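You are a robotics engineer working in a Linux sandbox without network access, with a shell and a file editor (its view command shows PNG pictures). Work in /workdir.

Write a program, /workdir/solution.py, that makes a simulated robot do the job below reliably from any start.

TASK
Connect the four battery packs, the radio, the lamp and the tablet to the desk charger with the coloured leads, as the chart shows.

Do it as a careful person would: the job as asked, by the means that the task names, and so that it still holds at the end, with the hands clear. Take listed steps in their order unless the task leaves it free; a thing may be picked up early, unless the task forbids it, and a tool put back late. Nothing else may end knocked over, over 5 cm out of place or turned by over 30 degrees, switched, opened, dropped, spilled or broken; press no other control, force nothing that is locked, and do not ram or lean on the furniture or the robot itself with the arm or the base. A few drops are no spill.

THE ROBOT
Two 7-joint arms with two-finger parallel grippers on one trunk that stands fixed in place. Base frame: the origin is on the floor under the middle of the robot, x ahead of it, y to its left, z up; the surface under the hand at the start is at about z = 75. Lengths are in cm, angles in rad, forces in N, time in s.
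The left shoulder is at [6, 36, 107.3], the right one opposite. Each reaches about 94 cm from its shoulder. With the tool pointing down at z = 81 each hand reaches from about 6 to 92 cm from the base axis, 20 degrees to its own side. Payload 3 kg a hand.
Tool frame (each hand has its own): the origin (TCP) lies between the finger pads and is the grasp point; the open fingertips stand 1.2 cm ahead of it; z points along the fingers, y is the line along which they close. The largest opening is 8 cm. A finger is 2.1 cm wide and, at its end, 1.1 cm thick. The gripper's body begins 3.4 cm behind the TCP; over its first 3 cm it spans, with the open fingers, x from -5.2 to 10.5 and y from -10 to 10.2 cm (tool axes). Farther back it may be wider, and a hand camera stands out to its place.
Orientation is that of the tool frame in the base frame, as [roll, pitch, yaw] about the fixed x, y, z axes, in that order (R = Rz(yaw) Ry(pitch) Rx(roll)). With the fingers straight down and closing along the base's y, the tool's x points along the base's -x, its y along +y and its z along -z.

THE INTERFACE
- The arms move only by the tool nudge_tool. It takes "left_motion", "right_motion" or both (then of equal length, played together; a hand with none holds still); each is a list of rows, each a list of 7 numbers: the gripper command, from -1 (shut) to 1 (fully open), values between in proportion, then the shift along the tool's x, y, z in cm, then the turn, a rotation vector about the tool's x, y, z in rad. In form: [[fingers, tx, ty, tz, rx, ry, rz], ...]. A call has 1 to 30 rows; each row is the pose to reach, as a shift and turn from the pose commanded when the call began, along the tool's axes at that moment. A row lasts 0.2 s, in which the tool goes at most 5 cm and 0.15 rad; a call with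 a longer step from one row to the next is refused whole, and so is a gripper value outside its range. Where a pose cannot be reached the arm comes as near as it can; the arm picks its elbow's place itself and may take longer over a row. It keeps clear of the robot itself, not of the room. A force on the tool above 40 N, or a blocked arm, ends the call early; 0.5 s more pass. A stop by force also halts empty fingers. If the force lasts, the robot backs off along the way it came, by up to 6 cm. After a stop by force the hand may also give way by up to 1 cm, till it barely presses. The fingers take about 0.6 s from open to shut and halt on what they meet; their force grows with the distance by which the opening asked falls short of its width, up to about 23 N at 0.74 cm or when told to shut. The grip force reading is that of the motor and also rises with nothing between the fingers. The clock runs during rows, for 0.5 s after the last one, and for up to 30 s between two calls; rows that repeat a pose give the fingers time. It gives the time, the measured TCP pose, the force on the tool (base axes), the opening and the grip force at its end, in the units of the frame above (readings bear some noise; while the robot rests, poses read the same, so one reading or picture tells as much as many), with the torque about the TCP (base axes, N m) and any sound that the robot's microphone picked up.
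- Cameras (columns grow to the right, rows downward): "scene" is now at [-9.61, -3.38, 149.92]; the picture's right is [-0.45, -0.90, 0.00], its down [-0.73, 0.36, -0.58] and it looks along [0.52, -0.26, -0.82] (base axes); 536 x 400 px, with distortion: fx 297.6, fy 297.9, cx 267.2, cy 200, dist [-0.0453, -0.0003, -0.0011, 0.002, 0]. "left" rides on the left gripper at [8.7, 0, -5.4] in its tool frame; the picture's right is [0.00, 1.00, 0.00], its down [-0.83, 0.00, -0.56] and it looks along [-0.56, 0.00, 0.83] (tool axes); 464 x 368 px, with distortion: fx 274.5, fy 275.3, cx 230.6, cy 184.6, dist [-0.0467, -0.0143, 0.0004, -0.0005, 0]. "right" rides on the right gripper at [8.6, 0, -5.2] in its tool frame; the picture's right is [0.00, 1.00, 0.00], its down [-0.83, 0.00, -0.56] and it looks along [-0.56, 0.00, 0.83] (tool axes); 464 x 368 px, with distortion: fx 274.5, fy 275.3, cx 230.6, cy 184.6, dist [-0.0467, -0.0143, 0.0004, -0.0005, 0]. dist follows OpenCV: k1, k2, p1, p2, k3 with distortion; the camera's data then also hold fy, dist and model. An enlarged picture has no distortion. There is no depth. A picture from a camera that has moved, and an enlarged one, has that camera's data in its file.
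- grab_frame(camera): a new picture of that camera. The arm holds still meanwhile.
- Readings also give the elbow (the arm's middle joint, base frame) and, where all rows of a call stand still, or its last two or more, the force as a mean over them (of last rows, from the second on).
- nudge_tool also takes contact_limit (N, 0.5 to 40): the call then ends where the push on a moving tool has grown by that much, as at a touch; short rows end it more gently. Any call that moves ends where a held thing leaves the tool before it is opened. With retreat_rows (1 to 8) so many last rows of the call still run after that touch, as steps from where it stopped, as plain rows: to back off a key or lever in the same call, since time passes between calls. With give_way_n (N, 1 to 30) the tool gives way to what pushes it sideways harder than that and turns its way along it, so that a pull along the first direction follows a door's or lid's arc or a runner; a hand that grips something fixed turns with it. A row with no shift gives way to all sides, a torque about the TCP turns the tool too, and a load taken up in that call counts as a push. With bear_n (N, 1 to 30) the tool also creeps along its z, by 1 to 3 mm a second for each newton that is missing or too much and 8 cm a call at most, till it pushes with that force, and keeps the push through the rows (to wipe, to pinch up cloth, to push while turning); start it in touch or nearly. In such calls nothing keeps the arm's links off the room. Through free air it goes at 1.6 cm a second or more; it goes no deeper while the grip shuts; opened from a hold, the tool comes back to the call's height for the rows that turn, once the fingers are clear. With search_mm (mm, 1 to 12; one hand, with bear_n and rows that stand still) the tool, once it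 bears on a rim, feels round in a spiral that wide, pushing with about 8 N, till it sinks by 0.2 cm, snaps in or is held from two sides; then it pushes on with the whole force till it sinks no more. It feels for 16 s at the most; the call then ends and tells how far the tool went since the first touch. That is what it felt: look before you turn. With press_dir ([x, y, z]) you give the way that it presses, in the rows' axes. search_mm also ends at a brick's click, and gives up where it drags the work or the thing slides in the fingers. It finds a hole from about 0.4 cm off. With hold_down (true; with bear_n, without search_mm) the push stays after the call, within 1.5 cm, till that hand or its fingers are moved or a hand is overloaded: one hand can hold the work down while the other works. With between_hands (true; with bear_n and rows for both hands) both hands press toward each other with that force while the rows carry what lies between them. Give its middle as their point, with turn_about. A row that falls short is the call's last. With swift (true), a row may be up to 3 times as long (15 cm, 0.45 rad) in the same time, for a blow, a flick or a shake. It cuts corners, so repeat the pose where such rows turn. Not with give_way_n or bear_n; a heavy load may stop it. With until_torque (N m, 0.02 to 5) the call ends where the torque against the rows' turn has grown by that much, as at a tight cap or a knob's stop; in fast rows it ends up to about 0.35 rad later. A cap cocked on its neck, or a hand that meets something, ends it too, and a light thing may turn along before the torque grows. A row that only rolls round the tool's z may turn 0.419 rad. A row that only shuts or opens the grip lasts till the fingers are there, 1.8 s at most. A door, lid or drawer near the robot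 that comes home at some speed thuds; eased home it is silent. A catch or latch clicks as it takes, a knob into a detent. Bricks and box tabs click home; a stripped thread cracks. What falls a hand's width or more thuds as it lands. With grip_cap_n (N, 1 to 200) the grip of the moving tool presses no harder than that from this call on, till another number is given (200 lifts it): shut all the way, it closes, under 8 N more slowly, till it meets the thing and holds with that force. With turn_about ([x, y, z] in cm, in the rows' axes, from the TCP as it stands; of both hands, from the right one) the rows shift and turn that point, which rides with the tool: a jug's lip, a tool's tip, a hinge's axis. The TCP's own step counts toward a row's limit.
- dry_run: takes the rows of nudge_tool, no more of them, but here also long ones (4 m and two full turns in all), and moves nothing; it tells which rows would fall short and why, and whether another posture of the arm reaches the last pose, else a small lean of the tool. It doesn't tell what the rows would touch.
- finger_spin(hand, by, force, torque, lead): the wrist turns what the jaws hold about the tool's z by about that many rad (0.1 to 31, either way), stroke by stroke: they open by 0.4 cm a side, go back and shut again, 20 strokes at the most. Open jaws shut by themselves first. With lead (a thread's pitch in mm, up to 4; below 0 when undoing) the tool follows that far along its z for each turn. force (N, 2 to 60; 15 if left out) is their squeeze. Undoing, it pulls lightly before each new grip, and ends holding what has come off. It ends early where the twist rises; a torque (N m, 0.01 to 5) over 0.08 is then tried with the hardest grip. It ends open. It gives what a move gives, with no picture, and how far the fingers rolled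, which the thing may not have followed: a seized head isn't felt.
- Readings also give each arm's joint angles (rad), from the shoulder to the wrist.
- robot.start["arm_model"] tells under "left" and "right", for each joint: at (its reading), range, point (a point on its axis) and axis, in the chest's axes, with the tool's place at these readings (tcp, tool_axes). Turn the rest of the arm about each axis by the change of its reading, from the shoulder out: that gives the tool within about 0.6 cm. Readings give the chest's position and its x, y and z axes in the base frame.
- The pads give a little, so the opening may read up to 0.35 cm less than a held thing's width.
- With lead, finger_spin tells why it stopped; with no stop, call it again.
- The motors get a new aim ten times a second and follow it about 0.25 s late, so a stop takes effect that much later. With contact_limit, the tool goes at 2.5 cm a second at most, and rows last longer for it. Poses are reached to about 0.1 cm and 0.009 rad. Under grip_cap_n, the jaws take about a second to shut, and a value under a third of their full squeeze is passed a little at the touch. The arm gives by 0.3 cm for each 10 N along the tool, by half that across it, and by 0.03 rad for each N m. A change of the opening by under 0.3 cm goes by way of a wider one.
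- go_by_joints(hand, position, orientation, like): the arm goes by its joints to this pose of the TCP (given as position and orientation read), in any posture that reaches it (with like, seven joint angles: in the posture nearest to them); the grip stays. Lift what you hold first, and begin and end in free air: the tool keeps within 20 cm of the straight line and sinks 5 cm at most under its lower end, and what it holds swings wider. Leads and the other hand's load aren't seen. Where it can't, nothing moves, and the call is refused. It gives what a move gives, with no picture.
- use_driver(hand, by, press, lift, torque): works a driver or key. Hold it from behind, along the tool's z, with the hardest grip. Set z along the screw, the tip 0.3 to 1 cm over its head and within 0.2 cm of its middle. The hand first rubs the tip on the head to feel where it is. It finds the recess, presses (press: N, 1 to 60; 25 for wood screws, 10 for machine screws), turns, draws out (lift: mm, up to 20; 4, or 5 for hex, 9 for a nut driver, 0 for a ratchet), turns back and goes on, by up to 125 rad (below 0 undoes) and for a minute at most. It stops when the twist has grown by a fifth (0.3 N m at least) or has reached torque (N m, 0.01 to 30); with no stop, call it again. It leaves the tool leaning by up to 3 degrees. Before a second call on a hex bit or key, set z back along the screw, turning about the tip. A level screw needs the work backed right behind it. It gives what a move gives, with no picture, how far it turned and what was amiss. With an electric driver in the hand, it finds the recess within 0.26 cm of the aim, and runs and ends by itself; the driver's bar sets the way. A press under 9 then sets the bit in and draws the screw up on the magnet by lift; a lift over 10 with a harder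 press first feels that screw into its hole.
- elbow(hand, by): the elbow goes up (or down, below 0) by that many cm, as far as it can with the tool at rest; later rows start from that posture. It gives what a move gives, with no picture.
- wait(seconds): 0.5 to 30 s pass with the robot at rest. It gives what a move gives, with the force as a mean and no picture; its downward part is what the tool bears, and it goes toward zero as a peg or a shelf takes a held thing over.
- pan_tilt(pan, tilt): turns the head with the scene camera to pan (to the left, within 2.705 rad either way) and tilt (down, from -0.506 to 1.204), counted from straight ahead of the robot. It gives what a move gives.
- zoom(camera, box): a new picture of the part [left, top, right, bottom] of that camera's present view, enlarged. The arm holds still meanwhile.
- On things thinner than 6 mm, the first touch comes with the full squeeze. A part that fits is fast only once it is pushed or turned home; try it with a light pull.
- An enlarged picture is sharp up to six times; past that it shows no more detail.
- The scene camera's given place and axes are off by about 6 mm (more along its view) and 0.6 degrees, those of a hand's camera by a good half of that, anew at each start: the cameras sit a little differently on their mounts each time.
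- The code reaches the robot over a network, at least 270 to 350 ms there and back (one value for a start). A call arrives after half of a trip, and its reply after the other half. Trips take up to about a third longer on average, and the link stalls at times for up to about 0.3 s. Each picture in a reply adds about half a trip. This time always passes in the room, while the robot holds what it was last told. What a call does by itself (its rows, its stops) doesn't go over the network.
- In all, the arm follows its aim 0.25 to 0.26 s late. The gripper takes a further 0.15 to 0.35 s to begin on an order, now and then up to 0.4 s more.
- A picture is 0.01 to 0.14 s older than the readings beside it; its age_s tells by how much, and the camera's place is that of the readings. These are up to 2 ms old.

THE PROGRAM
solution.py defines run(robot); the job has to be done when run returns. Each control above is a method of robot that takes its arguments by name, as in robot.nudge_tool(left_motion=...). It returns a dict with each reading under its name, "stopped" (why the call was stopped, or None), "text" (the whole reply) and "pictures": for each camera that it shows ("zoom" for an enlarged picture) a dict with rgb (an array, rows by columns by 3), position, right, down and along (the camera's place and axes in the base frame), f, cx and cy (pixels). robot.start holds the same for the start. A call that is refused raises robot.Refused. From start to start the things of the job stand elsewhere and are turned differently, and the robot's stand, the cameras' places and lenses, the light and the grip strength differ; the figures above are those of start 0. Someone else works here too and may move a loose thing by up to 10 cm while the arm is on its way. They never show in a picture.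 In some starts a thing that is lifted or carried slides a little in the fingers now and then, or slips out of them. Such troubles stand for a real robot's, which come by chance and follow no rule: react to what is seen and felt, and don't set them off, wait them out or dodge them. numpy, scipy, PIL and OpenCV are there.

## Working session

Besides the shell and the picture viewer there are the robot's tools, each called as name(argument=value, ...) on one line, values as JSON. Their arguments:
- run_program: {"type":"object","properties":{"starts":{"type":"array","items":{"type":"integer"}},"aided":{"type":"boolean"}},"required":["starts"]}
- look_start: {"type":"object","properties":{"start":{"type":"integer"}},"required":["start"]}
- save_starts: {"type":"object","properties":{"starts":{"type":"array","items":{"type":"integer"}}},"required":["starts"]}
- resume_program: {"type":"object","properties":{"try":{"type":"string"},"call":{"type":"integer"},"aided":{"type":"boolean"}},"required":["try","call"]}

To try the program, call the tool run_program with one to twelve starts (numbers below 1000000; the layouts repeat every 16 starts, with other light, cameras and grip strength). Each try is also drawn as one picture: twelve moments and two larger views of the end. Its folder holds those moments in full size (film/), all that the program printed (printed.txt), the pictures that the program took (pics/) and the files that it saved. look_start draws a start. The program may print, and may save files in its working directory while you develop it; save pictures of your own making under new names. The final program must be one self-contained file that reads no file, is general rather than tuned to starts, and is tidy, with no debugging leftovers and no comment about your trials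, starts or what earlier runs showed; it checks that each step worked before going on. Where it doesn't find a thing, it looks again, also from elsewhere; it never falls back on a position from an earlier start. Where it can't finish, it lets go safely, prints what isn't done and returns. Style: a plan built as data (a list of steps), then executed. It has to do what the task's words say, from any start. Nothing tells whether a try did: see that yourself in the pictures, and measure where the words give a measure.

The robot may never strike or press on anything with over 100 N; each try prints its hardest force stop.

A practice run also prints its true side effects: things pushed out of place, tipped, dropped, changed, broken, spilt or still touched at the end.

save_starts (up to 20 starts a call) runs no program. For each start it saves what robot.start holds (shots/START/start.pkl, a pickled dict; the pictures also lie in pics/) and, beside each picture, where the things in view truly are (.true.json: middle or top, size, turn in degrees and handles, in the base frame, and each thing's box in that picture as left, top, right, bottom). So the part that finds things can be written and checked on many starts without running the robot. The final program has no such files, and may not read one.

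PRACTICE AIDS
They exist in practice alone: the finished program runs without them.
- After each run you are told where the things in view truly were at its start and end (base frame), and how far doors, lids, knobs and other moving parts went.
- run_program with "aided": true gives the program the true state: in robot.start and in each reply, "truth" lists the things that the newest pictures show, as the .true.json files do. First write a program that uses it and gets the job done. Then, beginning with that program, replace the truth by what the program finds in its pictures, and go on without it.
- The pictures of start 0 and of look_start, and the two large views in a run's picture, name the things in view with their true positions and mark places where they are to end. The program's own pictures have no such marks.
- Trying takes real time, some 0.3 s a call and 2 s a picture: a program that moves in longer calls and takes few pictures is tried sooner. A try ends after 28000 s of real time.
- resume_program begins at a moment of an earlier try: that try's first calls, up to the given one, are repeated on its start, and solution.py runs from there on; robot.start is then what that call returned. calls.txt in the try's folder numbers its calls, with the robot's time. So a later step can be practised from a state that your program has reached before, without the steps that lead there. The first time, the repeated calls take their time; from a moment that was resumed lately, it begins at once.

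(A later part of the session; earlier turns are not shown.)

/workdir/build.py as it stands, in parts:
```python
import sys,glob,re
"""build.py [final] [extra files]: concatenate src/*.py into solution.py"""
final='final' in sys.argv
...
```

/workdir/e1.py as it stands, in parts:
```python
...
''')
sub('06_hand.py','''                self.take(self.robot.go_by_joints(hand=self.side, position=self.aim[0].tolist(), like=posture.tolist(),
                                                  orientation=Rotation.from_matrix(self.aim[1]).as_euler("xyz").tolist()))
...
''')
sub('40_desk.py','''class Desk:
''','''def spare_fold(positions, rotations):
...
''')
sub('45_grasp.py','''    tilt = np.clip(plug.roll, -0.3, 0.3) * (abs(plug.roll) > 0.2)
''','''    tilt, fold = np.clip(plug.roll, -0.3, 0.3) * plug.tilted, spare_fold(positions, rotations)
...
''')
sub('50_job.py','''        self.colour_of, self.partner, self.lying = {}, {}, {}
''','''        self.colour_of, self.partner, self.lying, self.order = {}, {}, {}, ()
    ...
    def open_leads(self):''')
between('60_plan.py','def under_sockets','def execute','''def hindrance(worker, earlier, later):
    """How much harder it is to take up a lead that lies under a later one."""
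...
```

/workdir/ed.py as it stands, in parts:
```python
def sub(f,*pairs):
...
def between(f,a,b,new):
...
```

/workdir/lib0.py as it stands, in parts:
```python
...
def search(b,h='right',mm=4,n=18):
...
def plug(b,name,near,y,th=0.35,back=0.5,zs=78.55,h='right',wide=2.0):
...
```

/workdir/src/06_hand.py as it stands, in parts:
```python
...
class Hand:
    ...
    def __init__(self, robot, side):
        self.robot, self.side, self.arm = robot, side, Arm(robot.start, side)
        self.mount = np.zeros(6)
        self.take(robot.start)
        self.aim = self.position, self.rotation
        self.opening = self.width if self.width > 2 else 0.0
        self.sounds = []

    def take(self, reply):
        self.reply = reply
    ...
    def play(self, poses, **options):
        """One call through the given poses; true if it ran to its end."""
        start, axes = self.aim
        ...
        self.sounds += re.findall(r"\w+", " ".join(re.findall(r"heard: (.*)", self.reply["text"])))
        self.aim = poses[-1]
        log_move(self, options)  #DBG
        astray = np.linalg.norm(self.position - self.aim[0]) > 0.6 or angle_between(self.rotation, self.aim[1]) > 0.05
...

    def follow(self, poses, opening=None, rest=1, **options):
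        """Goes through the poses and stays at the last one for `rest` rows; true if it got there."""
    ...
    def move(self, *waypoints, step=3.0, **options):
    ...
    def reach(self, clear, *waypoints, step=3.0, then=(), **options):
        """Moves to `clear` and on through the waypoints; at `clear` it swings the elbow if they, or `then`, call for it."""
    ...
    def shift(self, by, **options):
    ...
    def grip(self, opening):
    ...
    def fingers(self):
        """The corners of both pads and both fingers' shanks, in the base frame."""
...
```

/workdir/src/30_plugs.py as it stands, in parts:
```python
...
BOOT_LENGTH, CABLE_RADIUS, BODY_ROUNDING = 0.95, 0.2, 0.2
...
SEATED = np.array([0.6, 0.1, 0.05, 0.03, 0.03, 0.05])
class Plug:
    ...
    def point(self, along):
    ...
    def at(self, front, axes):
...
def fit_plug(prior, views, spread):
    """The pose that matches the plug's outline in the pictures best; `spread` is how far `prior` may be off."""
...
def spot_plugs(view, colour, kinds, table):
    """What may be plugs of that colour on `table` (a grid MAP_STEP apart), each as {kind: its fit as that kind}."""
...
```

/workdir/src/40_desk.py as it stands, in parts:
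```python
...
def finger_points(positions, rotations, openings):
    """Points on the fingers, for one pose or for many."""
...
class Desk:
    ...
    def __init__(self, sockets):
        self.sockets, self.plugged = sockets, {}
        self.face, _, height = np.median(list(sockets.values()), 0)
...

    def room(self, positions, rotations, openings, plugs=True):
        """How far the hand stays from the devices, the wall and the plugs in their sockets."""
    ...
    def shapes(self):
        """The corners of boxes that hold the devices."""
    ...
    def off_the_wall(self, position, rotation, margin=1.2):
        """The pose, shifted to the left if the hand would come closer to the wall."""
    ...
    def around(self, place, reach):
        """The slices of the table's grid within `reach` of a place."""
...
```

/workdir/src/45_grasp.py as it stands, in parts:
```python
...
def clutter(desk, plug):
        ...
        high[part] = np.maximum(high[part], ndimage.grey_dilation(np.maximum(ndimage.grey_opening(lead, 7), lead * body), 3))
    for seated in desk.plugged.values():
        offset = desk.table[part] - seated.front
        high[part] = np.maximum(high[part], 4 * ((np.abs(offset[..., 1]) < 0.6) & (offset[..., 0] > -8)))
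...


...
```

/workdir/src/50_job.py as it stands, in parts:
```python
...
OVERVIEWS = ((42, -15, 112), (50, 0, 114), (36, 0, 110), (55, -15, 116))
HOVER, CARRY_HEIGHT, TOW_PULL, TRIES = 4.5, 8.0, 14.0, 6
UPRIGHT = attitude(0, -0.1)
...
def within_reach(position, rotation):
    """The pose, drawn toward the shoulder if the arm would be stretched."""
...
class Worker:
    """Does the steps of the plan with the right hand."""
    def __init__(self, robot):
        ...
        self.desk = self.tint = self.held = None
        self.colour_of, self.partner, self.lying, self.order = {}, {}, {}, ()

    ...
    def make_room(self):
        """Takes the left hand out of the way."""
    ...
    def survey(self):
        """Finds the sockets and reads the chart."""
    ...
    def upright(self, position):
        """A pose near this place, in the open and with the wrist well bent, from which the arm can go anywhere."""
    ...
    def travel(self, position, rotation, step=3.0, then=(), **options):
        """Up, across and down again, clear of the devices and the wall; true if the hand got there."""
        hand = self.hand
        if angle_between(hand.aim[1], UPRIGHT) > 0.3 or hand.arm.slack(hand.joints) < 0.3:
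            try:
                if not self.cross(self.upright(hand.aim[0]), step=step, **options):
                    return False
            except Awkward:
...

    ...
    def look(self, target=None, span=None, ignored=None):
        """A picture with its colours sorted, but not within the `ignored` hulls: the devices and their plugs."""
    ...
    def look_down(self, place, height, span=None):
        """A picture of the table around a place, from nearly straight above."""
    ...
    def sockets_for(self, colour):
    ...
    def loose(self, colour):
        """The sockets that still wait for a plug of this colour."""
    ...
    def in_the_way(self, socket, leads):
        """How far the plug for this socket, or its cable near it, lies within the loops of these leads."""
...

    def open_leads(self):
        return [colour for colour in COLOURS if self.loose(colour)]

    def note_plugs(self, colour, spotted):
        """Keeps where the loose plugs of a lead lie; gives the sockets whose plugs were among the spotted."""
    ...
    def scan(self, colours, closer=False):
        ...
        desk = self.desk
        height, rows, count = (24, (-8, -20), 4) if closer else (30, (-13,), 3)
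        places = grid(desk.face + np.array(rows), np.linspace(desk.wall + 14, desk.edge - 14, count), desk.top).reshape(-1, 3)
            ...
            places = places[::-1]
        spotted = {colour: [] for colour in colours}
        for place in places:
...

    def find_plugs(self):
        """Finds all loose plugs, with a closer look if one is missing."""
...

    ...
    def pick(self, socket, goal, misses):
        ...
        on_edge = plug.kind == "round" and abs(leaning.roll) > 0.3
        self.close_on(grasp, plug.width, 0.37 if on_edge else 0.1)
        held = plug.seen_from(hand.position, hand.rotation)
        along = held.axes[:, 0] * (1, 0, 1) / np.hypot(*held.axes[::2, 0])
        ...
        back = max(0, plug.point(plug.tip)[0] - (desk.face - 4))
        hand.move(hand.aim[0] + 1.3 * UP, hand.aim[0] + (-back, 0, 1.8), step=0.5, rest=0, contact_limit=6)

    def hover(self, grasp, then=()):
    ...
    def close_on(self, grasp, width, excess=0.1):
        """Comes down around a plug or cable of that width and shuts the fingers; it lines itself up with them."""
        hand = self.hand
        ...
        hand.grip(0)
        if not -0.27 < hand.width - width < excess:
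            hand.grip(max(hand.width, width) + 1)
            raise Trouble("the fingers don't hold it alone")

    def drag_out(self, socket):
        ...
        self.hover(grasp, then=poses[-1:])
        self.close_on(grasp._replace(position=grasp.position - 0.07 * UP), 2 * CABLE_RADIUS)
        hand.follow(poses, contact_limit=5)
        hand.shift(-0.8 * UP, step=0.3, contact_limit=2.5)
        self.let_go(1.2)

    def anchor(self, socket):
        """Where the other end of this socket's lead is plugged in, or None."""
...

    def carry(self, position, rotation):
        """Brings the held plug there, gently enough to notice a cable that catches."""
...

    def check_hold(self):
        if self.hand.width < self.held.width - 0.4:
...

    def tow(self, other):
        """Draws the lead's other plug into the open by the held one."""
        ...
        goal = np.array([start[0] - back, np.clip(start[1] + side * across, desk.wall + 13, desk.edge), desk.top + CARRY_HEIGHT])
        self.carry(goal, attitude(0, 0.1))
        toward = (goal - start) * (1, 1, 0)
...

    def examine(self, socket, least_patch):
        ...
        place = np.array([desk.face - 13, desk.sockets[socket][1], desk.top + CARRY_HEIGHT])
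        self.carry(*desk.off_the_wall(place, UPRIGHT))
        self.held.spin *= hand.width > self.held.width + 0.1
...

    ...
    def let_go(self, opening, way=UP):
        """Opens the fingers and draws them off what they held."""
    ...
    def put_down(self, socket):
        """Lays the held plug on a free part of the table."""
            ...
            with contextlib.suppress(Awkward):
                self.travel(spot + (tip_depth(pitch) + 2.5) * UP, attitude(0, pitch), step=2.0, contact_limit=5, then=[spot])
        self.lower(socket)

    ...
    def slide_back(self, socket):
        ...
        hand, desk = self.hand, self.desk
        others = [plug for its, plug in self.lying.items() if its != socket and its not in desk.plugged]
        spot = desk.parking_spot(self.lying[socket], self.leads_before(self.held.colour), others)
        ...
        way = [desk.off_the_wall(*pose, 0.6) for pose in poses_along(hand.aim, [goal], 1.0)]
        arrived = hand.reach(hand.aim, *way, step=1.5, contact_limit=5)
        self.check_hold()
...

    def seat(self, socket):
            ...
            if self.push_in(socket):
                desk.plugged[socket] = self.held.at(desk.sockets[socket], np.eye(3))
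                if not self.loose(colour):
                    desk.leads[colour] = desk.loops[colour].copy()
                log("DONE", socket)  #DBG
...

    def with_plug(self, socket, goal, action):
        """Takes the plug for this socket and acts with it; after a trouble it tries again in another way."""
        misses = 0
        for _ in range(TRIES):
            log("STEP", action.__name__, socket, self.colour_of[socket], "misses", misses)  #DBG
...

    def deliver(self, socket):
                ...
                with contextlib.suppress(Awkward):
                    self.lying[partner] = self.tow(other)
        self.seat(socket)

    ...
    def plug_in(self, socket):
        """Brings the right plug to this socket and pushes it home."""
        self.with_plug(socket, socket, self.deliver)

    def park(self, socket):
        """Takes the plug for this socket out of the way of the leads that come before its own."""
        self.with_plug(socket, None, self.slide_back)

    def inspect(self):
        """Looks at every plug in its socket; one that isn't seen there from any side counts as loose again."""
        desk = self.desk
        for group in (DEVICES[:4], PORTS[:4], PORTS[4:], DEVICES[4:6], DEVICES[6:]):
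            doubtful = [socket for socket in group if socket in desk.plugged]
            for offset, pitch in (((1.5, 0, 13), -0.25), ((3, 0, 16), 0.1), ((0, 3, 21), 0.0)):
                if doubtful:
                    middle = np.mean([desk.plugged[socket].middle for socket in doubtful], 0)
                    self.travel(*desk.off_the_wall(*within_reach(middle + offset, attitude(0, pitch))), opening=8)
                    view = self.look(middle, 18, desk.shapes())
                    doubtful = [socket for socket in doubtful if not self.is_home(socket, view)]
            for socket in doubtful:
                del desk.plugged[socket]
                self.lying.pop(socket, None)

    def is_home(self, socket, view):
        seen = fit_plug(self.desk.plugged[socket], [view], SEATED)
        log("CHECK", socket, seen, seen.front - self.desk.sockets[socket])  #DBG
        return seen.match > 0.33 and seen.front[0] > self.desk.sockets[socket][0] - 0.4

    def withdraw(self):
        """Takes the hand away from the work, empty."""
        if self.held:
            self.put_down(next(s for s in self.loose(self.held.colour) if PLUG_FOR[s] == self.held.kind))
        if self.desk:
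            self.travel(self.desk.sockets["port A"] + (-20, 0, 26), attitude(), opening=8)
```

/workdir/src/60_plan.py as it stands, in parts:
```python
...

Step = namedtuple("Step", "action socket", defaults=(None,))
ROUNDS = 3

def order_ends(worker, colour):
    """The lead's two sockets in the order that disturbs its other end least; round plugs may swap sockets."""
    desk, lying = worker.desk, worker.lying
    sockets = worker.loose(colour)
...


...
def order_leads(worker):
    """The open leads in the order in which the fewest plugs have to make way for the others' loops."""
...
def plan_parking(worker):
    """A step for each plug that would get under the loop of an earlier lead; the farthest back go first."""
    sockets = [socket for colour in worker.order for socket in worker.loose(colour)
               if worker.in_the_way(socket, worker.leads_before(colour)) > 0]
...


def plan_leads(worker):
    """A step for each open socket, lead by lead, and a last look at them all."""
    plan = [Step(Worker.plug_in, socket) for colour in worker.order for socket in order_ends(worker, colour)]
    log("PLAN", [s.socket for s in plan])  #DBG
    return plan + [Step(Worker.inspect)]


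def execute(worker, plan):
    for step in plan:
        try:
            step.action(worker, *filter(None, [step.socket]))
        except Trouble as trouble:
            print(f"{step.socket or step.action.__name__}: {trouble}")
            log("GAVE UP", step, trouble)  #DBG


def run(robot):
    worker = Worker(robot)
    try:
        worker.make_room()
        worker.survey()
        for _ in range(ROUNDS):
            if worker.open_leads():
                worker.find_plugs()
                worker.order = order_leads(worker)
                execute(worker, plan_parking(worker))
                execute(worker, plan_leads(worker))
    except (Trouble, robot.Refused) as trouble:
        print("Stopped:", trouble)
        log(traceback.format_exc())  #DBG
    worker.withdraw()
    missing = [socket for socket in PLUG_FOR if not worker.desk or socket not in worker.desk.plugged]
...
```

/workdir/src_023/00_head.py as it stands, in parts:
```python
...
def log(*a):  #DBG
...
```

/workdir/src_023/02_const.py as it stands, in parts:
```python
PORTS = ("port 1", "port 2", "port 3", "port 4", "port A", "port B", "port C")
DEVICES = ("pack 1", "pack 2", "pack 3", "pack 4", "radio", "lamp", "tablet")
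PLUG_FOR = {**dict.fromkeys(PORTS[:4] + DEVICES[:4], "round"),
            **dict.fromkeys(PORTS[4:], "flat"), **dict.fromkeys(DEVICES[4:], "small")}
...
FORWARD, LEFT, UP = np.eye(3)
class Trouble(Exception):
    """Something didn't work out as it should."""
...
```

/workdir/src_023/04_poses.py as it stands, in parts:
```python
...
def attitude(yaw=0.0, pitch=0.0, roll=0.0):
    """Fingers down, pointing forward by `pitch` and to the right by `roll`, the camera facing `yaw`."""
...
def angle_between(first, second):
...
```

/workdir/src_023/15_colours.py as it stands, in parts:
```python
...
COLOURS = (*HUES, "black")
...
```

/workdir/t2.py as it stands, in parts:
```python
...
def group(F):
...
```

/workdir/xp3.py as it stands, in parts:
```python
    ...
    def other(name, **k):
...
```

```bash
cd /workdir && cat t21.py; python t21.py 023 "hold it alone" | cut -c1-260
```

```text
import sys,glob,re
for f in sorted(glob.glob(f'runs/{sys.argv[1]}_start*/log.txt')):
    L=open(f).read().split('\n')
    for i,l in enumerate(L):
        if l.startswith('TROUBLE') and sys.argv[2] in l and 'in drag' not in l:
            B=L[max(0,i-22):i]
            pic=[b.split()[1] for b in B if 'PIC' in b][-1]; g=[b for b in B if b.startswith('    grasp') ]
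            sl=[b for b in B if 'second look' in b][-1]; k=B.index(sl); g=B[k+1] if 'grasp' in B[k+1] else [b for b in B[:k] if 'grasp' in b][-1]
            w=[float(re.search(r' w ([\d.]+)',b).group(1)) for b in B[k:] if 'close_on' in b]
            print(f.split('/')[1][-2:],i,'pic',pic,re.sub(r' +',' ',g[10:]).replace(', ',','),'w',w[-2:])
17 419 pic 34 red round [ 46.55 -15.56 75.61] ypr [ 0.35 0.02 -0.04] m0.82 ([0.45,0.35,-0.15,2.3,0.0,2.0,-0.6],4.91) w [0.02, 2.1]
17 556 pic 46 red round [43.61 -4.48 75.72] ypr [0.12 0.05 0.27] m0.90 ([0.0,0.2,-0.28,2.3,0.0,1.2,-0.3],1.14) w [0.0, 2.12]
17 1193 pic 111 blue round [ 35.09 -16.01 75.68] ypr [-0.49 0.06 -0.08] m0.84 ([0.0,0.35,0.0,1.85,0.0,1.2,0.0],0.0) w [1.35, 2.35]
19 758 pic 66 green flat [ 46.79 -16.59 75.4 ] ypr [0.31 0.02 0.01] m0.94 ([0.0,0.48,0.08,1.85,0.0,1.2,0.0],1.69) w [1.11, 2.6]
19 925 pic 81 green small [ 50.45 -38.63 75.48] ypr [-0.35 0.03 0.05] m0.94 ([0.0,0.0,0.0,2.05,0.45,1.2,0.0],3.73) w [1.46, 2.46]
19 1098 pic 104 orange small [38.23 9.43 75.62] ypr [-0.24 0.06 -0.07] m0.85 ([0.0,0.55,0.0,2.05,0.0,1.2,0.0],0.66) w [1.43, 2.44]
19 1119 pic 106 orange small [38.26 9.43 75.62] ypr [-0.18 0.06 -0.06] m0.85 ([0.0,0.55,0.0,1.85,0.0,1.2,0.3],2.26) w [1.47, 2.44]
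19 1440 pic 154 orange small [ 41.29 -19.32 75.44] ypr [ 1.26 0.02 -0.05] m0.92 ([0.0,0.55,0.0,2.05,0.0,1.2,0.0],0.92) w [0.81, 2.33]
19 1461 pic 156 orange small [ 41.52 -19.55 75.73] ypr [ 1.19 0.07 -0.02] m0.72 ([0.0,0.55,0.08,1.85,0.0,1.2,0.3],2.91) w [0.81, 2.29]
19 1626 pic 170 orange small [ 38.21 -23. 75.42] ypr [ 1.26 0.01 -0.14] m0.84 ([0.0,0.55,0.0,2.05,0.0,1.2,0.0],0.67) w [0.84, 2.35]
19 1649 pic 172 orange small [ 38.27 -23.11 75.42] ypr [ 1.24 0.01 -0.14] m0.84 ([0.0,0.55,0.0,1.85,0.0,1.2,0.3],2.44) w [0.83, 2.33]
20 201 pic 21 black round [64.23 -9.48 75.56] ypr [ 0.19 -0.04 0.23] m0.83 ([0.0,0.35,-0.28,1.85,0.0,1.2,0.0],0.32) w [0.01, 2.07]
20 222 pic 23 black round [63.88 -5.19 75.63] ypr [ 0.88 -0.02 0.26] m0.73 ([-0.15,0.35,-0.28,1.85,0.0,1.2,-0.3],2.78) w [0.01, 2.09]
20 277 pic 26 black round [52.95 -5.65 75.79] ypr [ 0.48 -0.02 0.24] m0.79 ([-0.15,0.35,-0.28,2.3,0.0,1.2,0.0],2.28) w [0.0, 2.12]
20 298 pic 28 black round [53.01 -4.51 75.87] ypr [ 0.58 -0.18 0.82] m0.81 ([0.0,0.35,-0.28,1.85,0.0,1.2,-0.3],1.76) w [0.0, 2.09]
20 1148 pic 113 green small [ 55.55 -59.98 75.6 ] ypr [-0.16 0.01 0.27] m0.91 ([0.0,0.35,-0.28,1.85,0.0,1.2,0.0],3.31) w [0.12, 2.34]
20 1263 pic 129 orange small [ 69.85 -66.86 75.39] ypr [-0.44 -0. 0. ] m0.78 ([0.3,0.55,0.08,1.85,0.0,3.4,1.3],2.9) w [0.73, 2.27]
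20 1284 pic 131 orange small [ 70.88 -65.17 75.45] ypr [-0.25 -0.02 -0. ] m0.78 ([0.15,0.55,0.08,1.85,0.0,1.2,0.3],2.86) w [0.76, 2.3]
20 1328 pic 135 orange small [ 71.1 -64.58 75.46] ypr [-0.19 -0.02 0.01] m0.79 ([0.15,0.55,0.0,2.05,0.0,1.2,0.3],3.28) w [0.76, 2.27]
20 1349 pic 137 orange small [ 71.27 -64.11 75.46] ypr [-0.16 -0.02 -0.01] m0.77 ([0.0,0.55,0.0,2.05,0.0,1.2,0.0],2.69) w [0.8, 2.3]
20 1394 pic 141 orange small [ 71.23 -63.93 75.45] ypr [-0.15 -0.01 -0. ] m0.76 ([0.0,0.55,0.0,2.05,0.0,1.2,-0.3],2.54) w [0.76, 2.3]
25 366 pic 34 blue round [ 54.04 -26.34 75.55] ypr [ 0.03 0.03 -0.02] m0.90 ([0.0,0.0,0.0,2.3,0.45,1.2,-0.3],1.62) w [0.16, 2.15]
25 689 pic 63 orange flat [ 50.21 -32.5 75.69] ypr [-0. 0.38 -0.74] m0.87 ([0.0,0.35,0.28,1.85,0.0,1.2,0.0],0.49) w [0.82, 2.61]
25 709 pic 65 orange flat [ 50.6 -33.14 75.62] ypr [-0.09 0.07 -0.02] m0.79 ([0.0,0.0,0.0,1.85,0.45,1.2,0.3],2.41) w [0.93, 2.65]
25 759 pic 69 orange flat [ 40.25 -28.04 75.73] ypr [ 0.83 0.35 -0.68] m0.75 ([0.0,0.35,0.28,1.85,0.0,1.2,0.0],1.92) w [1.71, 2.67]
25 787 pic 71 orange flat [ 40.36 -28.11 75.74] ypr [ 0.74 0.39 -0.81] m0.80 ([0.0,0.35,0.28,1.85,0.0,1.2,-0.3],1.13) w [0.79, 2.59]
25 1106 pic 106 orange flat [ 49.91 -43.38 75.4 ] ypr [ 1.97 -0.03 -0.08] m0.75 ([0.15,0.0,0.0,1.85,0.45,1.2,0.3],1.77) w [0.81, 2.57]
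25 1126 pic 108 orange flat [ 49.52 -43.78 75.66] ypr [ 0.21 0.04 -0.06] m0.84 ([0.0,0.35,0.0,1.85,0.0,1.2,0.3],1.48) w [0.81, 2.6]
26 413 pic 51 red round [50.29 1.34 75.67] ypr [-0.83 0.04 0.1 ] m0.69 ([-0.45,0.35,0.15,2.3,0.0,2.0,0.6],4.97) w [0.28, 2.07]
26 526 pic 60 red round [46.64 -7.44 75.57] ypr [0.08 0.01 0.02] m0.84 ([0.0,0.35,0.0,1.85,0.0,1.2,0.3],0.1) w [1.44, 2.46]
26 546 pic 62 red round [46.66 -7.35 75.56] ypr [ 0.1 -0.01 0.02] m0.83 ([0.0,0.48,0.0,1.85,0.0,1.2,0.3],1.63) w [1.43, 2.47]
31 196 pic 20 black round [60.46 -7.04 75.55] ypr [ 0.32 -0.09 0.74] m0.85 ([0.0,0.35,-0.28,2.05,0.0,1.2,-0.3],0.62) w [0.02, 2.14]
```

```bash
cd /workdir && python - <<'E'
import glob,re,numpy as np
rows=[]
for f in sorted(glob.glob('runs/023_start*/log.txt')):
    for l in open(f):
        if l.startswith('CHECK'):
            m=re.search(r'CHECK (\w+(?: \w(?= ))?) .* m([\d.]+) \[(.*)\]',l); o=[float(x) for x in m.group(3).split()]
            rows.append((f[14:16],m.group(1),float(m.group(2)),*o))
good=[r for r in rows if r[2]>0.65]
print(len(rows),len(good),np.percentile([r[3:] for r in good],[0,2,50,98,100],axis=0))
for r in rows:
    if r[2]<=0.65 or abs(r[4])>0.1 or r[3]<-0.15: print(r,end='; ')
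E
```

```text
308 248 [[-0.63   -0.46   -0.02  ]
 [-0.17   -0.1206 -0.01  ]
 [ 0.04    0.01   -0.    ]
 [ 0.1906  0.1548  0.    ]
 [ 0.2     0.26    0.01  ]]
('17', 'port 2', 0.0, 1.45, 0.01, 0.0); ('17', 'port 2', 0.0, 1.45, -0.0, 0.0); ('17', 'port 2', 0.0, 1.45, -0.01, 0.0); ('17', 'port C', 0.83, -0.11, 0.11, -0.01); ('17', 'tablet', 0.0, 1.45, -0.01, 0.0); ('17', 'tablet', 0.0, 1.45, -0.0, 0.0); ('17', 'tablet', 0.0, 1.45, -0.0, 0.0); ('17', 'port A', 0.85, -0.16, -0.14, -0.01); ('17', 'lamp', 0.0, 1.45, -0.01, 0.0); ('17', 'lamp', 0.0, 1.45, -0.0, 0.0); ('17', 'lamp', 0.0, 1.45, -0.01, 0.0); ('17', 'tablet', 0.81, -0.05, 0.11, -0.01); ('17', 'port A', 0.85, -0.17, -0.11, -0.01); ('19', 'port A', 0.0, 1.45, 0.01, 0.0); ('19', 'port C', 0.61, 0.18, -0.0, -0.0); ('19', 'port A', 0.0, 1.45, 0.02, 0.0); ('19', 'port A', 0.0, 1.45, 0.0, 0.0); ('19', 'lamp', 0.0, 1.45, -0.0, 0.0); ('19', 'lamp', 0.0, 1.45, -0.0, 0.0); ('19', 'lamp', 0.0, 1.45, -0.0, 0.0); ('19', 'port C', 0.57, 0.09, -0.0, -0.0); ('19', 'tablet', 0.77, -0.03, 0.26, -0.01); ('19', 'port C', 0.59, 0.03, 0.01, -0.0); ('19', 'tablet', 0.8, -0.09, 0.25, -0.0); ('20', 'tablet', 0.0, 1.45, -0.01, 0.0); ('20', 'tablet', 0.0, 1.45, -0.0, 0.0); ('20', 'tablet', 0.0, 1.45, -0.01, 0.0); ('20', 'port A', 0.67, -0.54, -0.46, -0.02); ('20', 'port B', 0.85, -0.13, -0.16, -0.0); ('20', 'port A', 0.65, -0.5, -0.25, -0.0); ('20', 'port A', 0.68, -0.63, -0.07, -0.0); ('20', 'radio', 0.8, -0.07, 0.15, 0.01); ('20', 'lamp', 0.0, 1.45, -0.02, 0.0); ('20', 'lamp', 0.0, 1.45, 0.0, 0.0); ('20', 'lamp', 0.0, 1.45, 0.01, 0.0); ('20', 'port B', 0.0, 1.45, -0.01, 0.0); ('20', 'port B', 0.0, 1.45, 0.01, 0.0); ('20', 'port B', 0.0, 1.45, 0.01, 0.0); ('20', 'radio', 0.81, -0.08, 0.12, -0.0); ('22', 'tablet', 0.83, -0.06, 0.12, -0.0); ('24',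 'pack 1', 0.43, 0.03, -0.01, -0.0); ('24', 'pack 2', 0.41, 0.03, 0.0, 0.0); ('24', 'pack 3', 0.45, 0.06, -0.0, -0.0); ('24', 'pack 4', 0.45, 0.03, -0.01, -0.0); ('24', 'port C', 0.0, 1.45, -0.01, 0.0); ('24', 'port C', 0.0, 1.45, 0.0, 0.0); ('24', 'port C', 0.0, 1.45, 0.0, 0.0); ('24', 'tablet', 0.82, -0.17, 0.25, -0.01); ('24', 'pack 1', 0.43, 0.06, -0.01, -0.0); ('24', 'pack 2', 0.42, 0.05, 0.0, 0.0); ('24', 'pack 3', 0.44, 0.07, -0.0, 0.0); ('24', 'pack 4', 0.46, 0.02, -0.0, 0.0); ('24', 'port B', 0.0, 1.45, 0.01, 0.0); ('24', 'port B', 0.0, 1.45, 0.02, 0.0); ('24', 'port B', 0.0, 1.45, 0.01, 0.0); ('24', 'tablet', 0.82, -0.16, 0.24, -0.01); ('24', 'pack 1', 0.43, 0.05, -0.01, -0.0); ('24', 'pack 2', 0.41, 0.05, -0.0, 0.0); ('24', 'pack 3', 0.44, 0.08, -0.0, -0.0); ('24', 'pack 4', 0.46, 0.02, -0.01, -0.0); ('24', 'tablet', 0.82, -0.14, 0.23, -0.01); ('25', 'port B', 0.84, -0.21, -0.13, -0.0); ('25', 'radio', 0.82, -0.13, 0.11, 0.0); ('25', 'port B', 0.86, -0.2, -0.12, 0.0); ('26', 'port 2', 0.87, -0.08, -0.12, -0.0); ('26', 'tablet', 0.56, 0.35, 0.37, -0.0); ('26', 'pack 1', 0.78, 0.03, -0.13, -0.01); ('26', 'port 2', 0.89, -0.06, -0.11, -0.0); ('26', 'tablet', 0.52, 0.39, 0.36, -0.0); ('29', 'pack 1', 0.0, 0.0, 0.0, 0.0); ('29', 'pack 2', 0.37, -0.11, -0.0, -0.0); ('29', 'pack 3', 0.0, -0.01, -0.02, -0.0); ('29', 'pack 4', 0.0, 0.03, -0.0, 0.0); ('29', 'pack 1', 0.49, 0.08, -0.01, -0.0); ('29', 'pack 3', 0.52, 0.08, -0.0, 0.0); ('29', 'pack 4', 0.51, 0.11, 0.01, 0.0); ('29', 'port 1', 0.54, 0.04, 0.02, 0.0); ('29', 'port 2', 0.6, 0.09, 0.02, 0.0); ('29', 'port 3', 0.62, 0.11, 0.02, -0.0); ('29', 'port 4', 0.61, 0.09, 0.02, -0.0); ('31', 'port 1', 0.58, -0.37, -0.3, -0.01); 
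```

```bash
cd /workdir && cat ed.py build.py && cat > e2.py <<'E'
from ed import *
import re,glob
# lying moves to the desk
for f in glob.glob('src/*.py'):
    t=open(f).read()
    t=t.replace('self.lying','self.desk.lying').replace('worker.lying','worker.desk.lying')
    open(f,'w').write(t)
sub('40_desk.py','self.sockets, self.plugged = sockets, {}','self.sockets, self.plugged, self.lying = sockets, {}, {}')
sub('50_job.py','self.colour_of, self.partner, self.desk.lying, self.order = {}, {}, {}, ()','self.colour_of, self.partner, self.order = {}, {}, ()')
sub('45_grasp.py','''    for seated in desk.plugged.values():
''','''    for other in desk.lying.values():
        if np.linalg.norm(other.middle - plug.middle) > 1:
            high[part] = np.maximum(high[part], np.linalg.norm((desk.table[part] - other.point(other.tip / 2))[..., :2], axis=-1) < 0.6)
    for seated in desk.plugged.values():
''')
sub('06_hand.py','''        self.sounds = []

    def take''','''        self.sounds, self.heard_pop = [], False

    def take''','''        self.aim = poses[-1]
        log_move''','''        self.heard_pop |= "pop" in self.sounds
        self.aim = poses[-1]
        log_move''')
sub('50_job.py','HOVER, CARRY_HEIGHT, TOW_PULL, TRIES = 4.5, 8.0, 14.0, 6','HOVER, CARRY_HEIGHT, FREEING_HEIGHT, TOW_PULL, SNAG_FORCE = 4.5, 8.0, 27.0, 14.0, 2.2',
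'''        hand = self.hand
        if angle_between(hand.aim[1], UPRIGHT)''','''        hand = self.hand
        rise = self.desk.top + CARRY_HEIGHT - hand.aim[0][2]
        if rise > 1 and options.get("opening", 0) > hand.opening:
            hand.shift(rise * UP, step=1.0, rest=0)
        if angle_between(hand.aim[1], UPRIGHT)''',
'''        height, rows, count = (24, (-8, -20), 4) if closer else (30, (-13,), 3)''','''        height, rows, count = (24, (-8, -21), 4) if closer else (30, (-15.5,), 3)''')
between('50_job.py','''        spotted = {colour: [] for colour in colours}''','''    def find_plugs''','''        return self.look_for(colours, places, height)

    def look_for(self, colours, places, height):
        """Looks down at these places for the loose plugs of these leads; gives the sockets whose plugs were seen."""
        desk, spotted = self.desk, {colour: [] for colour in colours}
        for place in places:
            with contextlib.suppress(Awkward):
                view = self.look_down(place, height)
                for colour in colours:
                    kinds = [PLUG_FOR[socket] for socket in self.loose(colour)]
                    spotted[colour] += spot_plugs(view, colour, kinds, desk.table[:, desk.around(place, 21)[1]])
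        return [socket for colour in colours for socket in self.note_plugs(colour, spotted[colour])]

''')
sub('50_job.py','''        self.close_on(grasp, plug.width, 0.37 if on_edge else 0.1)
''','''        if not self.close_on(grasp, plug.width, 0.37 if on_edge else 0.1):
            on_its_side = plug.kind != "round" and abs(hand.width + 0.08 - plug.height) < 0.15
            hand.grip(max(hand.width, plug.width) + 1)
            if on_its_side:
                self.topple(plug, (-1) ** misses)
            raise Trouble("the fingers don't hold it alone")
''',
'''        hand.move(hand.aim[0] + 1.3 * UP, hand.aim[0] + (-back, 0, 1.8), step=0.5, rest=0, contact_limit=6)
''','''        hand.move(hand.aim[0] + 1.3 * UP, hand.aim[0] + (-back, 0, 1.8), step=0.5, rest=0, contact_limit=SNAG_FORCE)
        if self.in_the_way(socket, self.connected()) > 1:
            self.free_lead(socket)

    def topple(self, plug, side):
        """Tips over a plug that stands on its side between the open fingers."""
        hand, desk = self.hand, self.desk
        log("TOPPLE")  #DBG
        lowest = finger_points(*hand.aim, hand.width)[:, 2].min()
        start = hand.aim[0] + (desk.top + 0.65 * plug.width - lowest) * UP
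        sweep = side * (hand.width / 2 + 1.2) * hand.rotation[:, 1] * (1, 1, 0)
        end = start + sweep if desk.room(start + sweep, hand.rotation, hand.width) > 0.2 else start - sweep
        hand.move(start, end, step=0.4, contact_limit=SNAG_FORCE)

    def free_lead(self, socket):
        """Lifts the held plug high, so that its lead slips out from under others, unless it is plugged in."""
        hand, desk = self.hand, self.desk
        if self.anchor(socket) is None:
            log("FREE")  #DBG
            x, y, _ = self.upright(hand.aim[0])[0]
            low, high = (np.array([x, y, desk.top + height]) for height in (CARRY_HEIGHT, FREEING_HEIGHT))
            if self.travel(low, UPRIGHT, step=2.0, contact_limit=SNAG_FORCE, then=[high]):
                hand.move(high, step=2.0, contact_limit=SNAG_FORCE)
                hand.move(low, step=1.5)
''',
'''        """Comes down around a plug or cable of that width and shuts the fingers; it lines itself up with them."""''',
'''        """Comes down around a plug or cable of that width and shuts the fingers; true if they hold just that."""''',
'''        if not -0.27 < hand.width - width < excess:
            hand.grip(max(hand.width, width) + 1)
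            raise Trouble("the fingers don't hold it alone")
''','''        return -0.27 < hand.width - width < excess
''',
'''        self.close_on(grasp._replace(position=grasp.position - 0.07 * UP), 2 * CABLE_RADIUS)
        hand.follow(poses, contact_limit=5)
''','''        if not self.close_on(grasp._replace(position=grasp.position - 0.07 * UP), 2 * CABLE_RADIUS):
            self.let_go(hand.width + 1)
            raise Trouble("the fingers don't hold its cable alone")
        hand.follow(poses, contact_limit=SNAG_FORCE)
''',
'''    def open_leads(self):''','''    def connected(self):
        """The sockets of each lead that is plugged in at both ends."""
        return [self.sockets_for(colour) for colour in COLOURS if not self.loose(colour)]

    def open_leads(self):''')
between('50_job.py','    def carry(self','    def check_hold','''    def carry(self, socket, position, rotation):
        """Brings the held plug there; if its cable catches, goes back, frees the lead and tries once more."""
        start = self.hand.aim
        for last_try in (False, True):
            arrived = self.travel(position, rotation, step=2.0, contact_limit=SNAG_FORCE)
            self.check_hold()
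            if arrived:
                return
            log("CAUGHT")  #DBG
            self.travel(*self.upright(start[0]), step=2.0, contact_limit=SNAG_FORCE)
            if not last_try:
                self.free_lead(socket)
        raise Trouble("the lead or the hand caught on something")

''')
sub('50_job.py','def tow(self, other):','def tow(self, socket, other):','self.carry(goal, attitude(0, 0.1))','self.carry(socket, goal, attitude(0, 0.1))',
'self.carry(*desk.off_the_wall(place, UPRIGHT))','self.carry(socket, *desk.off_the_wall(place, UPRIGHT))','self.tow(other)','self.tow(socket, other)',
'step=2.0, contact_limit=5, then=[spot])','step=2.0, contact_limit=SNAG_FORCE, then=[spot])',
'''if its != socket and its not in desk.plugged]''','''if its != socket]''',
'''        arrived = hand.reach(hand.aim, *way, step=1.5, contact_limit=5)''','''        arrived = hand.reach(hand.aim, *way, step=1.5, contact_limit=SNAG_FORCE)''',
'''                desk.plugged[socket] = self.held.at(desk.sockets[socket], np.eye(3))
''','''                desk.plugged[socket] = self.held.at(desk.sockets[socket], np.eye(3))
                del desk.lying[socket]
''',
'def with_plug(self, socket, goal, action):','def with_plug(self, socket, goal, action, tries):','for _ in range(TRIES):','for _ in range(tries):',
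'self.with_plug(socket, socket, self.deliver)','self.with_plug(socket, socket, self.deliver, tries=6)',
'''        other = None if partner in desk.plugged else self.desk.lying.get(partner)''','''        other = desk.lying.get(partner)''',
'''        self.with_plug(socket, None, self.slide_back)
''','''        self.with_plug(socket, None, self.slide_back, tries=3)

    def make_way(self, socket):
        """Parks the plugs that have come to lie where the loop of this socket's lead will be."""
        desk, colour = self.desk, self.colour_of[socket]
        lead, later = self.sockets_for(colour), [other for other in self.order[self.order.index(colour) + 1:] if self.loose(other)]
        middle = np.array([desk.face - 14, np.mean([desk.sockets[its][1] for its in lead]), desk.top])
        for its in self.look_for(later, [middle], 30) if later else ():
            if self.in_the_way(its, [lead]) > 1.5:
                log("MAKE WAY", its, round(float(self.in_the_way(its, [lead])), 1))  #DBG
                with contextlib.suppress(Trouble):
                    self.park(its)
''')
between('50_job.py','    def inspect(self)','    def withdraw','''    def inspect(self):
        """Looks at every plug in its socket, from more sides if in doubt; one that isn't there counts as loose again."""
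        desk, self.hand.heard_pop = self.desk, False
        for group in (DEVICES[:4], PORTS[:4], PORTS[4:], DEVICES[4:6], DEVICES[6:]):
            doubts = {socket: 1.0 for socket in group if socket in desk.plugged}
            for offset, pitch in (((1.5, 0, 13), -0.25), ((3, 0, 16), 0.1), ((0, 3, 21), 0.0)):
                with contextlib.suppress(Awkward):
                    if doubts:
                        middle = np.mean([desk.plugged[socket].middle for socket in doubts], 0)
                        self.travel(*desk.off_the_wall(*within_reach(middle + offset, attitude(0, pitch))), opening=8)
                        view = self.look(middle, 18, desk.shapes())
                        doubts = {socket: doubt - self.looks_home(socket, view) for socket, doubt in doubts.items()}
                        doubts = {socket: doubt for socket, doubt in doubts.items() if doubt > 0}
            for socket in doubts:
                del desk.plugged[socket]

    def looks_home(self, socket, view):
        """1 if the picture shows the plug right in its socket, 0.5 if it shows it about there, else 0."""
        seen = fit_plug(self.desk.plugged[socket], [view], SEATED)
        inward, aside, _ = seen.front - self.desk.sockets[socket]
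        log("CHECK", socket, seen, seen.front - self.desk.sockets[socket])  #DBG
        return (seen.match > 0.33 and inward > -0.4) * (1.0 if inward > -0.25 and abs(aside) < 0.2 else 0.5)

''')
t=open('src/50_job.py').read(); i=t.index('    def withdraw')
open('src/50_job.py','w').write(t[:i]+'''    def withdraw(self):
        """Takes the hand away from the work, empty."""
        if self.held:
            self.put_down(next(s for s in self.loose(self.held.colour) if PLUG_FOR[s] == self.held.kind))
        if self.desk:
            try:
                self.travel(self.desk.sockets["port A"] + (-20, 0, 26), attitude(), opening=8)
            except Awkward:
                self.hand.shift(10 * UP)
''')
sub('60_plan.py','ROUNDS = 3','ROUNDS = 5',
'''    sockets = [socket for colour in worker.order for''','''    worker.order = order_leads(worker)
    sockets = [socket for colour in worker.order for''',
'''    plan = [Step(Worker.plug_in, socket) for colour in worker.order for socket in order_ends(worker, colour)]
    log("PLAN", [s.socket for s in plan])  #DBG
    return plan + [Step(Worker.inspect)]''','''    worker.order = order_leads(worker)
    sockets = [socket for colour in worker.order for socket in order_ends(worker, colour)]
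    log("PLAN", sockets)  #DBG
    return [Step(action, socket) for socket in sockets for action in (Worker.make_way, Worker.plug_in)]''',
'''"""A step for each open socket, lead by lead, and a last look at them all."""''','''"""For each open socket, lead by lead: clear the place for the lead's loop, then put the plug in."""''',
'Step = namedtuple("Step", "action socket", defaults=(None,))','Step = namedtuple("Step", "action socket")')
between('60_plan.py','def execute','    except (Trouble','''def execute(worker, plan):
    """Does the steps in their order; breaks off if a plug is heard to come out of its socket."""
    for step in plan:
        if worker.hand.heard_pop:
            return
        try:
            step.action(worker, step.socket)
        except Trouble as trouble:
            print(f"{step.socket}: {trouble}")
            log("GAVE UP", step, trouble)  #DBG


def run(robot):
    worker = Worker(robot)
    try:
        worker.make_room()
        worker.survey()
        for _ in range(ROUNDS):
            if worker.open_leads():
                for planner in (plan_parking, plan_leads):
                    worker.find_plugs()
                    execute(worker, planner(worker))
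                worker.inspect()
''')
E
python e2.py && python build.py && python -c "import solution" && grep -n "self.desk.lying" src/*.py | wc -l
```

```text
def sub(f,*pairs):
    f='/workdir/src/'+f; s=open(f).read()
    for a,b in zip(pairs[::2],pairs[1::2]):
        assert s.count(a)==1,(f,a,s.count(a)); s=s.replace(a,b)
    open(f,'w').write(s)
def between(f,a,b,new):
    f='/workdir/src/'+f; s=open(f).read(); assert s.count(a)==1,(a,s.count(a)); i=s.index(a); j=s.index(b,i+1) if b else len(s)
    open(f,'w').write(s[:i]+new+s[j:])
import sys,glob,re
"""build.py [final] [extra files]: concatenate src/*.py into solution.py"""
final='final' in sys.argv
files=sorted(glob.glob('src/*.py'))+[a for a in sys.argv[1:] if a.endswith('.py')]
txt='\n\n\n'.join(open(f).read().strip('\n') for f in files)+'\n'
if final:
    txt='\n'.join(l for l in txt.split('\n') if not l.rstrip().endswith('#DBG'))
    txt=re.sub(r'\n{4,}','\n\n\n',txt)
open('solution.py','w').write(txt); compile(txt,'solution.py','exec'); print(txt.count('\n'),'lines')
1806 lines
16
```

```bash
cd /workdir && (python -m pyflakes solution.py || true) 2>&1 | head; cat > names.py <<'E'
import ast,builtins,sys,re
src=open('solution.py').read(); t=ast.parse(src)
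top={n.id for s in t.body if isinstance(s,(ast.Assign,)) for x in s.targets for n in ast.walk(x) if isinstance(n,ast.Name)}|{s.name for s in t.body if isinstance(s,(ast.FunctionDef,ast.ClassDef))}|{(a.asname or a.name) for s in t.body if isinstance(s,(ast.Import,ast.ImportFrom)) for a in s.names}
def check(f):
    st={n.id for n in ast.walk(f) if isinstance(n,ast.Name) and not isinstance(n.ctx,ast.Load)}|{a.arg for n in ast.walk(f) if isinstance(n,ast.arguments) for a in n.args+n.kwonlyargs+[x for x in (n.vararg,n.kwarg) if x]}|{n.name for n in ast.walk(f) if isinstance(n,(ast.FunctionDef,ast.ExceptHandler))}
    ld={n.id for n in ast.walk(f) if isinstance(n,ast.Name) and isinstance(n.ctx,ast.Load)}
    for n in ld-st-top-set(dir(builtins)): print('UNDEFINED',f.name,n)
    for n in st-ld-{f.name,'self','_',None}: print('unused',f.name,n)
meth=set()
for s in t.body:
    if isinstance(s,ast.FunctionDef): check(s)
    if isinstance(s,ast.ClassDef):
        for m in s.body:
            if isinstance(m,ast.FunctionDef): check(m); meth.add(m.name)
for n in sorted(top|meth):
    if len(re.findall(r'\b'+n+r'\b',src))<2: print('never used',n)
attrs={n.attr for n in ast.walk(t) if isinstance(n,ast.Attribute) and not isinstance(n.ctx,ast.Load)}|meth
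for n in ast.walk(t):
    if isinstance(n,ast.Attribute) and isinstance(n.value,ast.Name) and n.value.id in('self','worker','desk','hand','Worker','plug','held') and n.attr not in attrs: print('ATTR?',n.value.id,n.attr,n.lineno)
print('long lines',sum(len(l)>130 and '#DBG' not in l for l in src.split('\n')))
E
python names.py; sed -i 's/self.desk.lying/desk.lying/' /dev/null; cp -r src src_025
```

```text
python3.13: No module named pyflakes
unused log_move options
unused sort_colours mask
unused find_packs count
unused cheapest back
unused cheapest pitch
never used __repr__
never used run
never used sys
never used time
ATTR? self STEP 683
long lines 11sed: couldn't edit /dev/null: not a regular file
```

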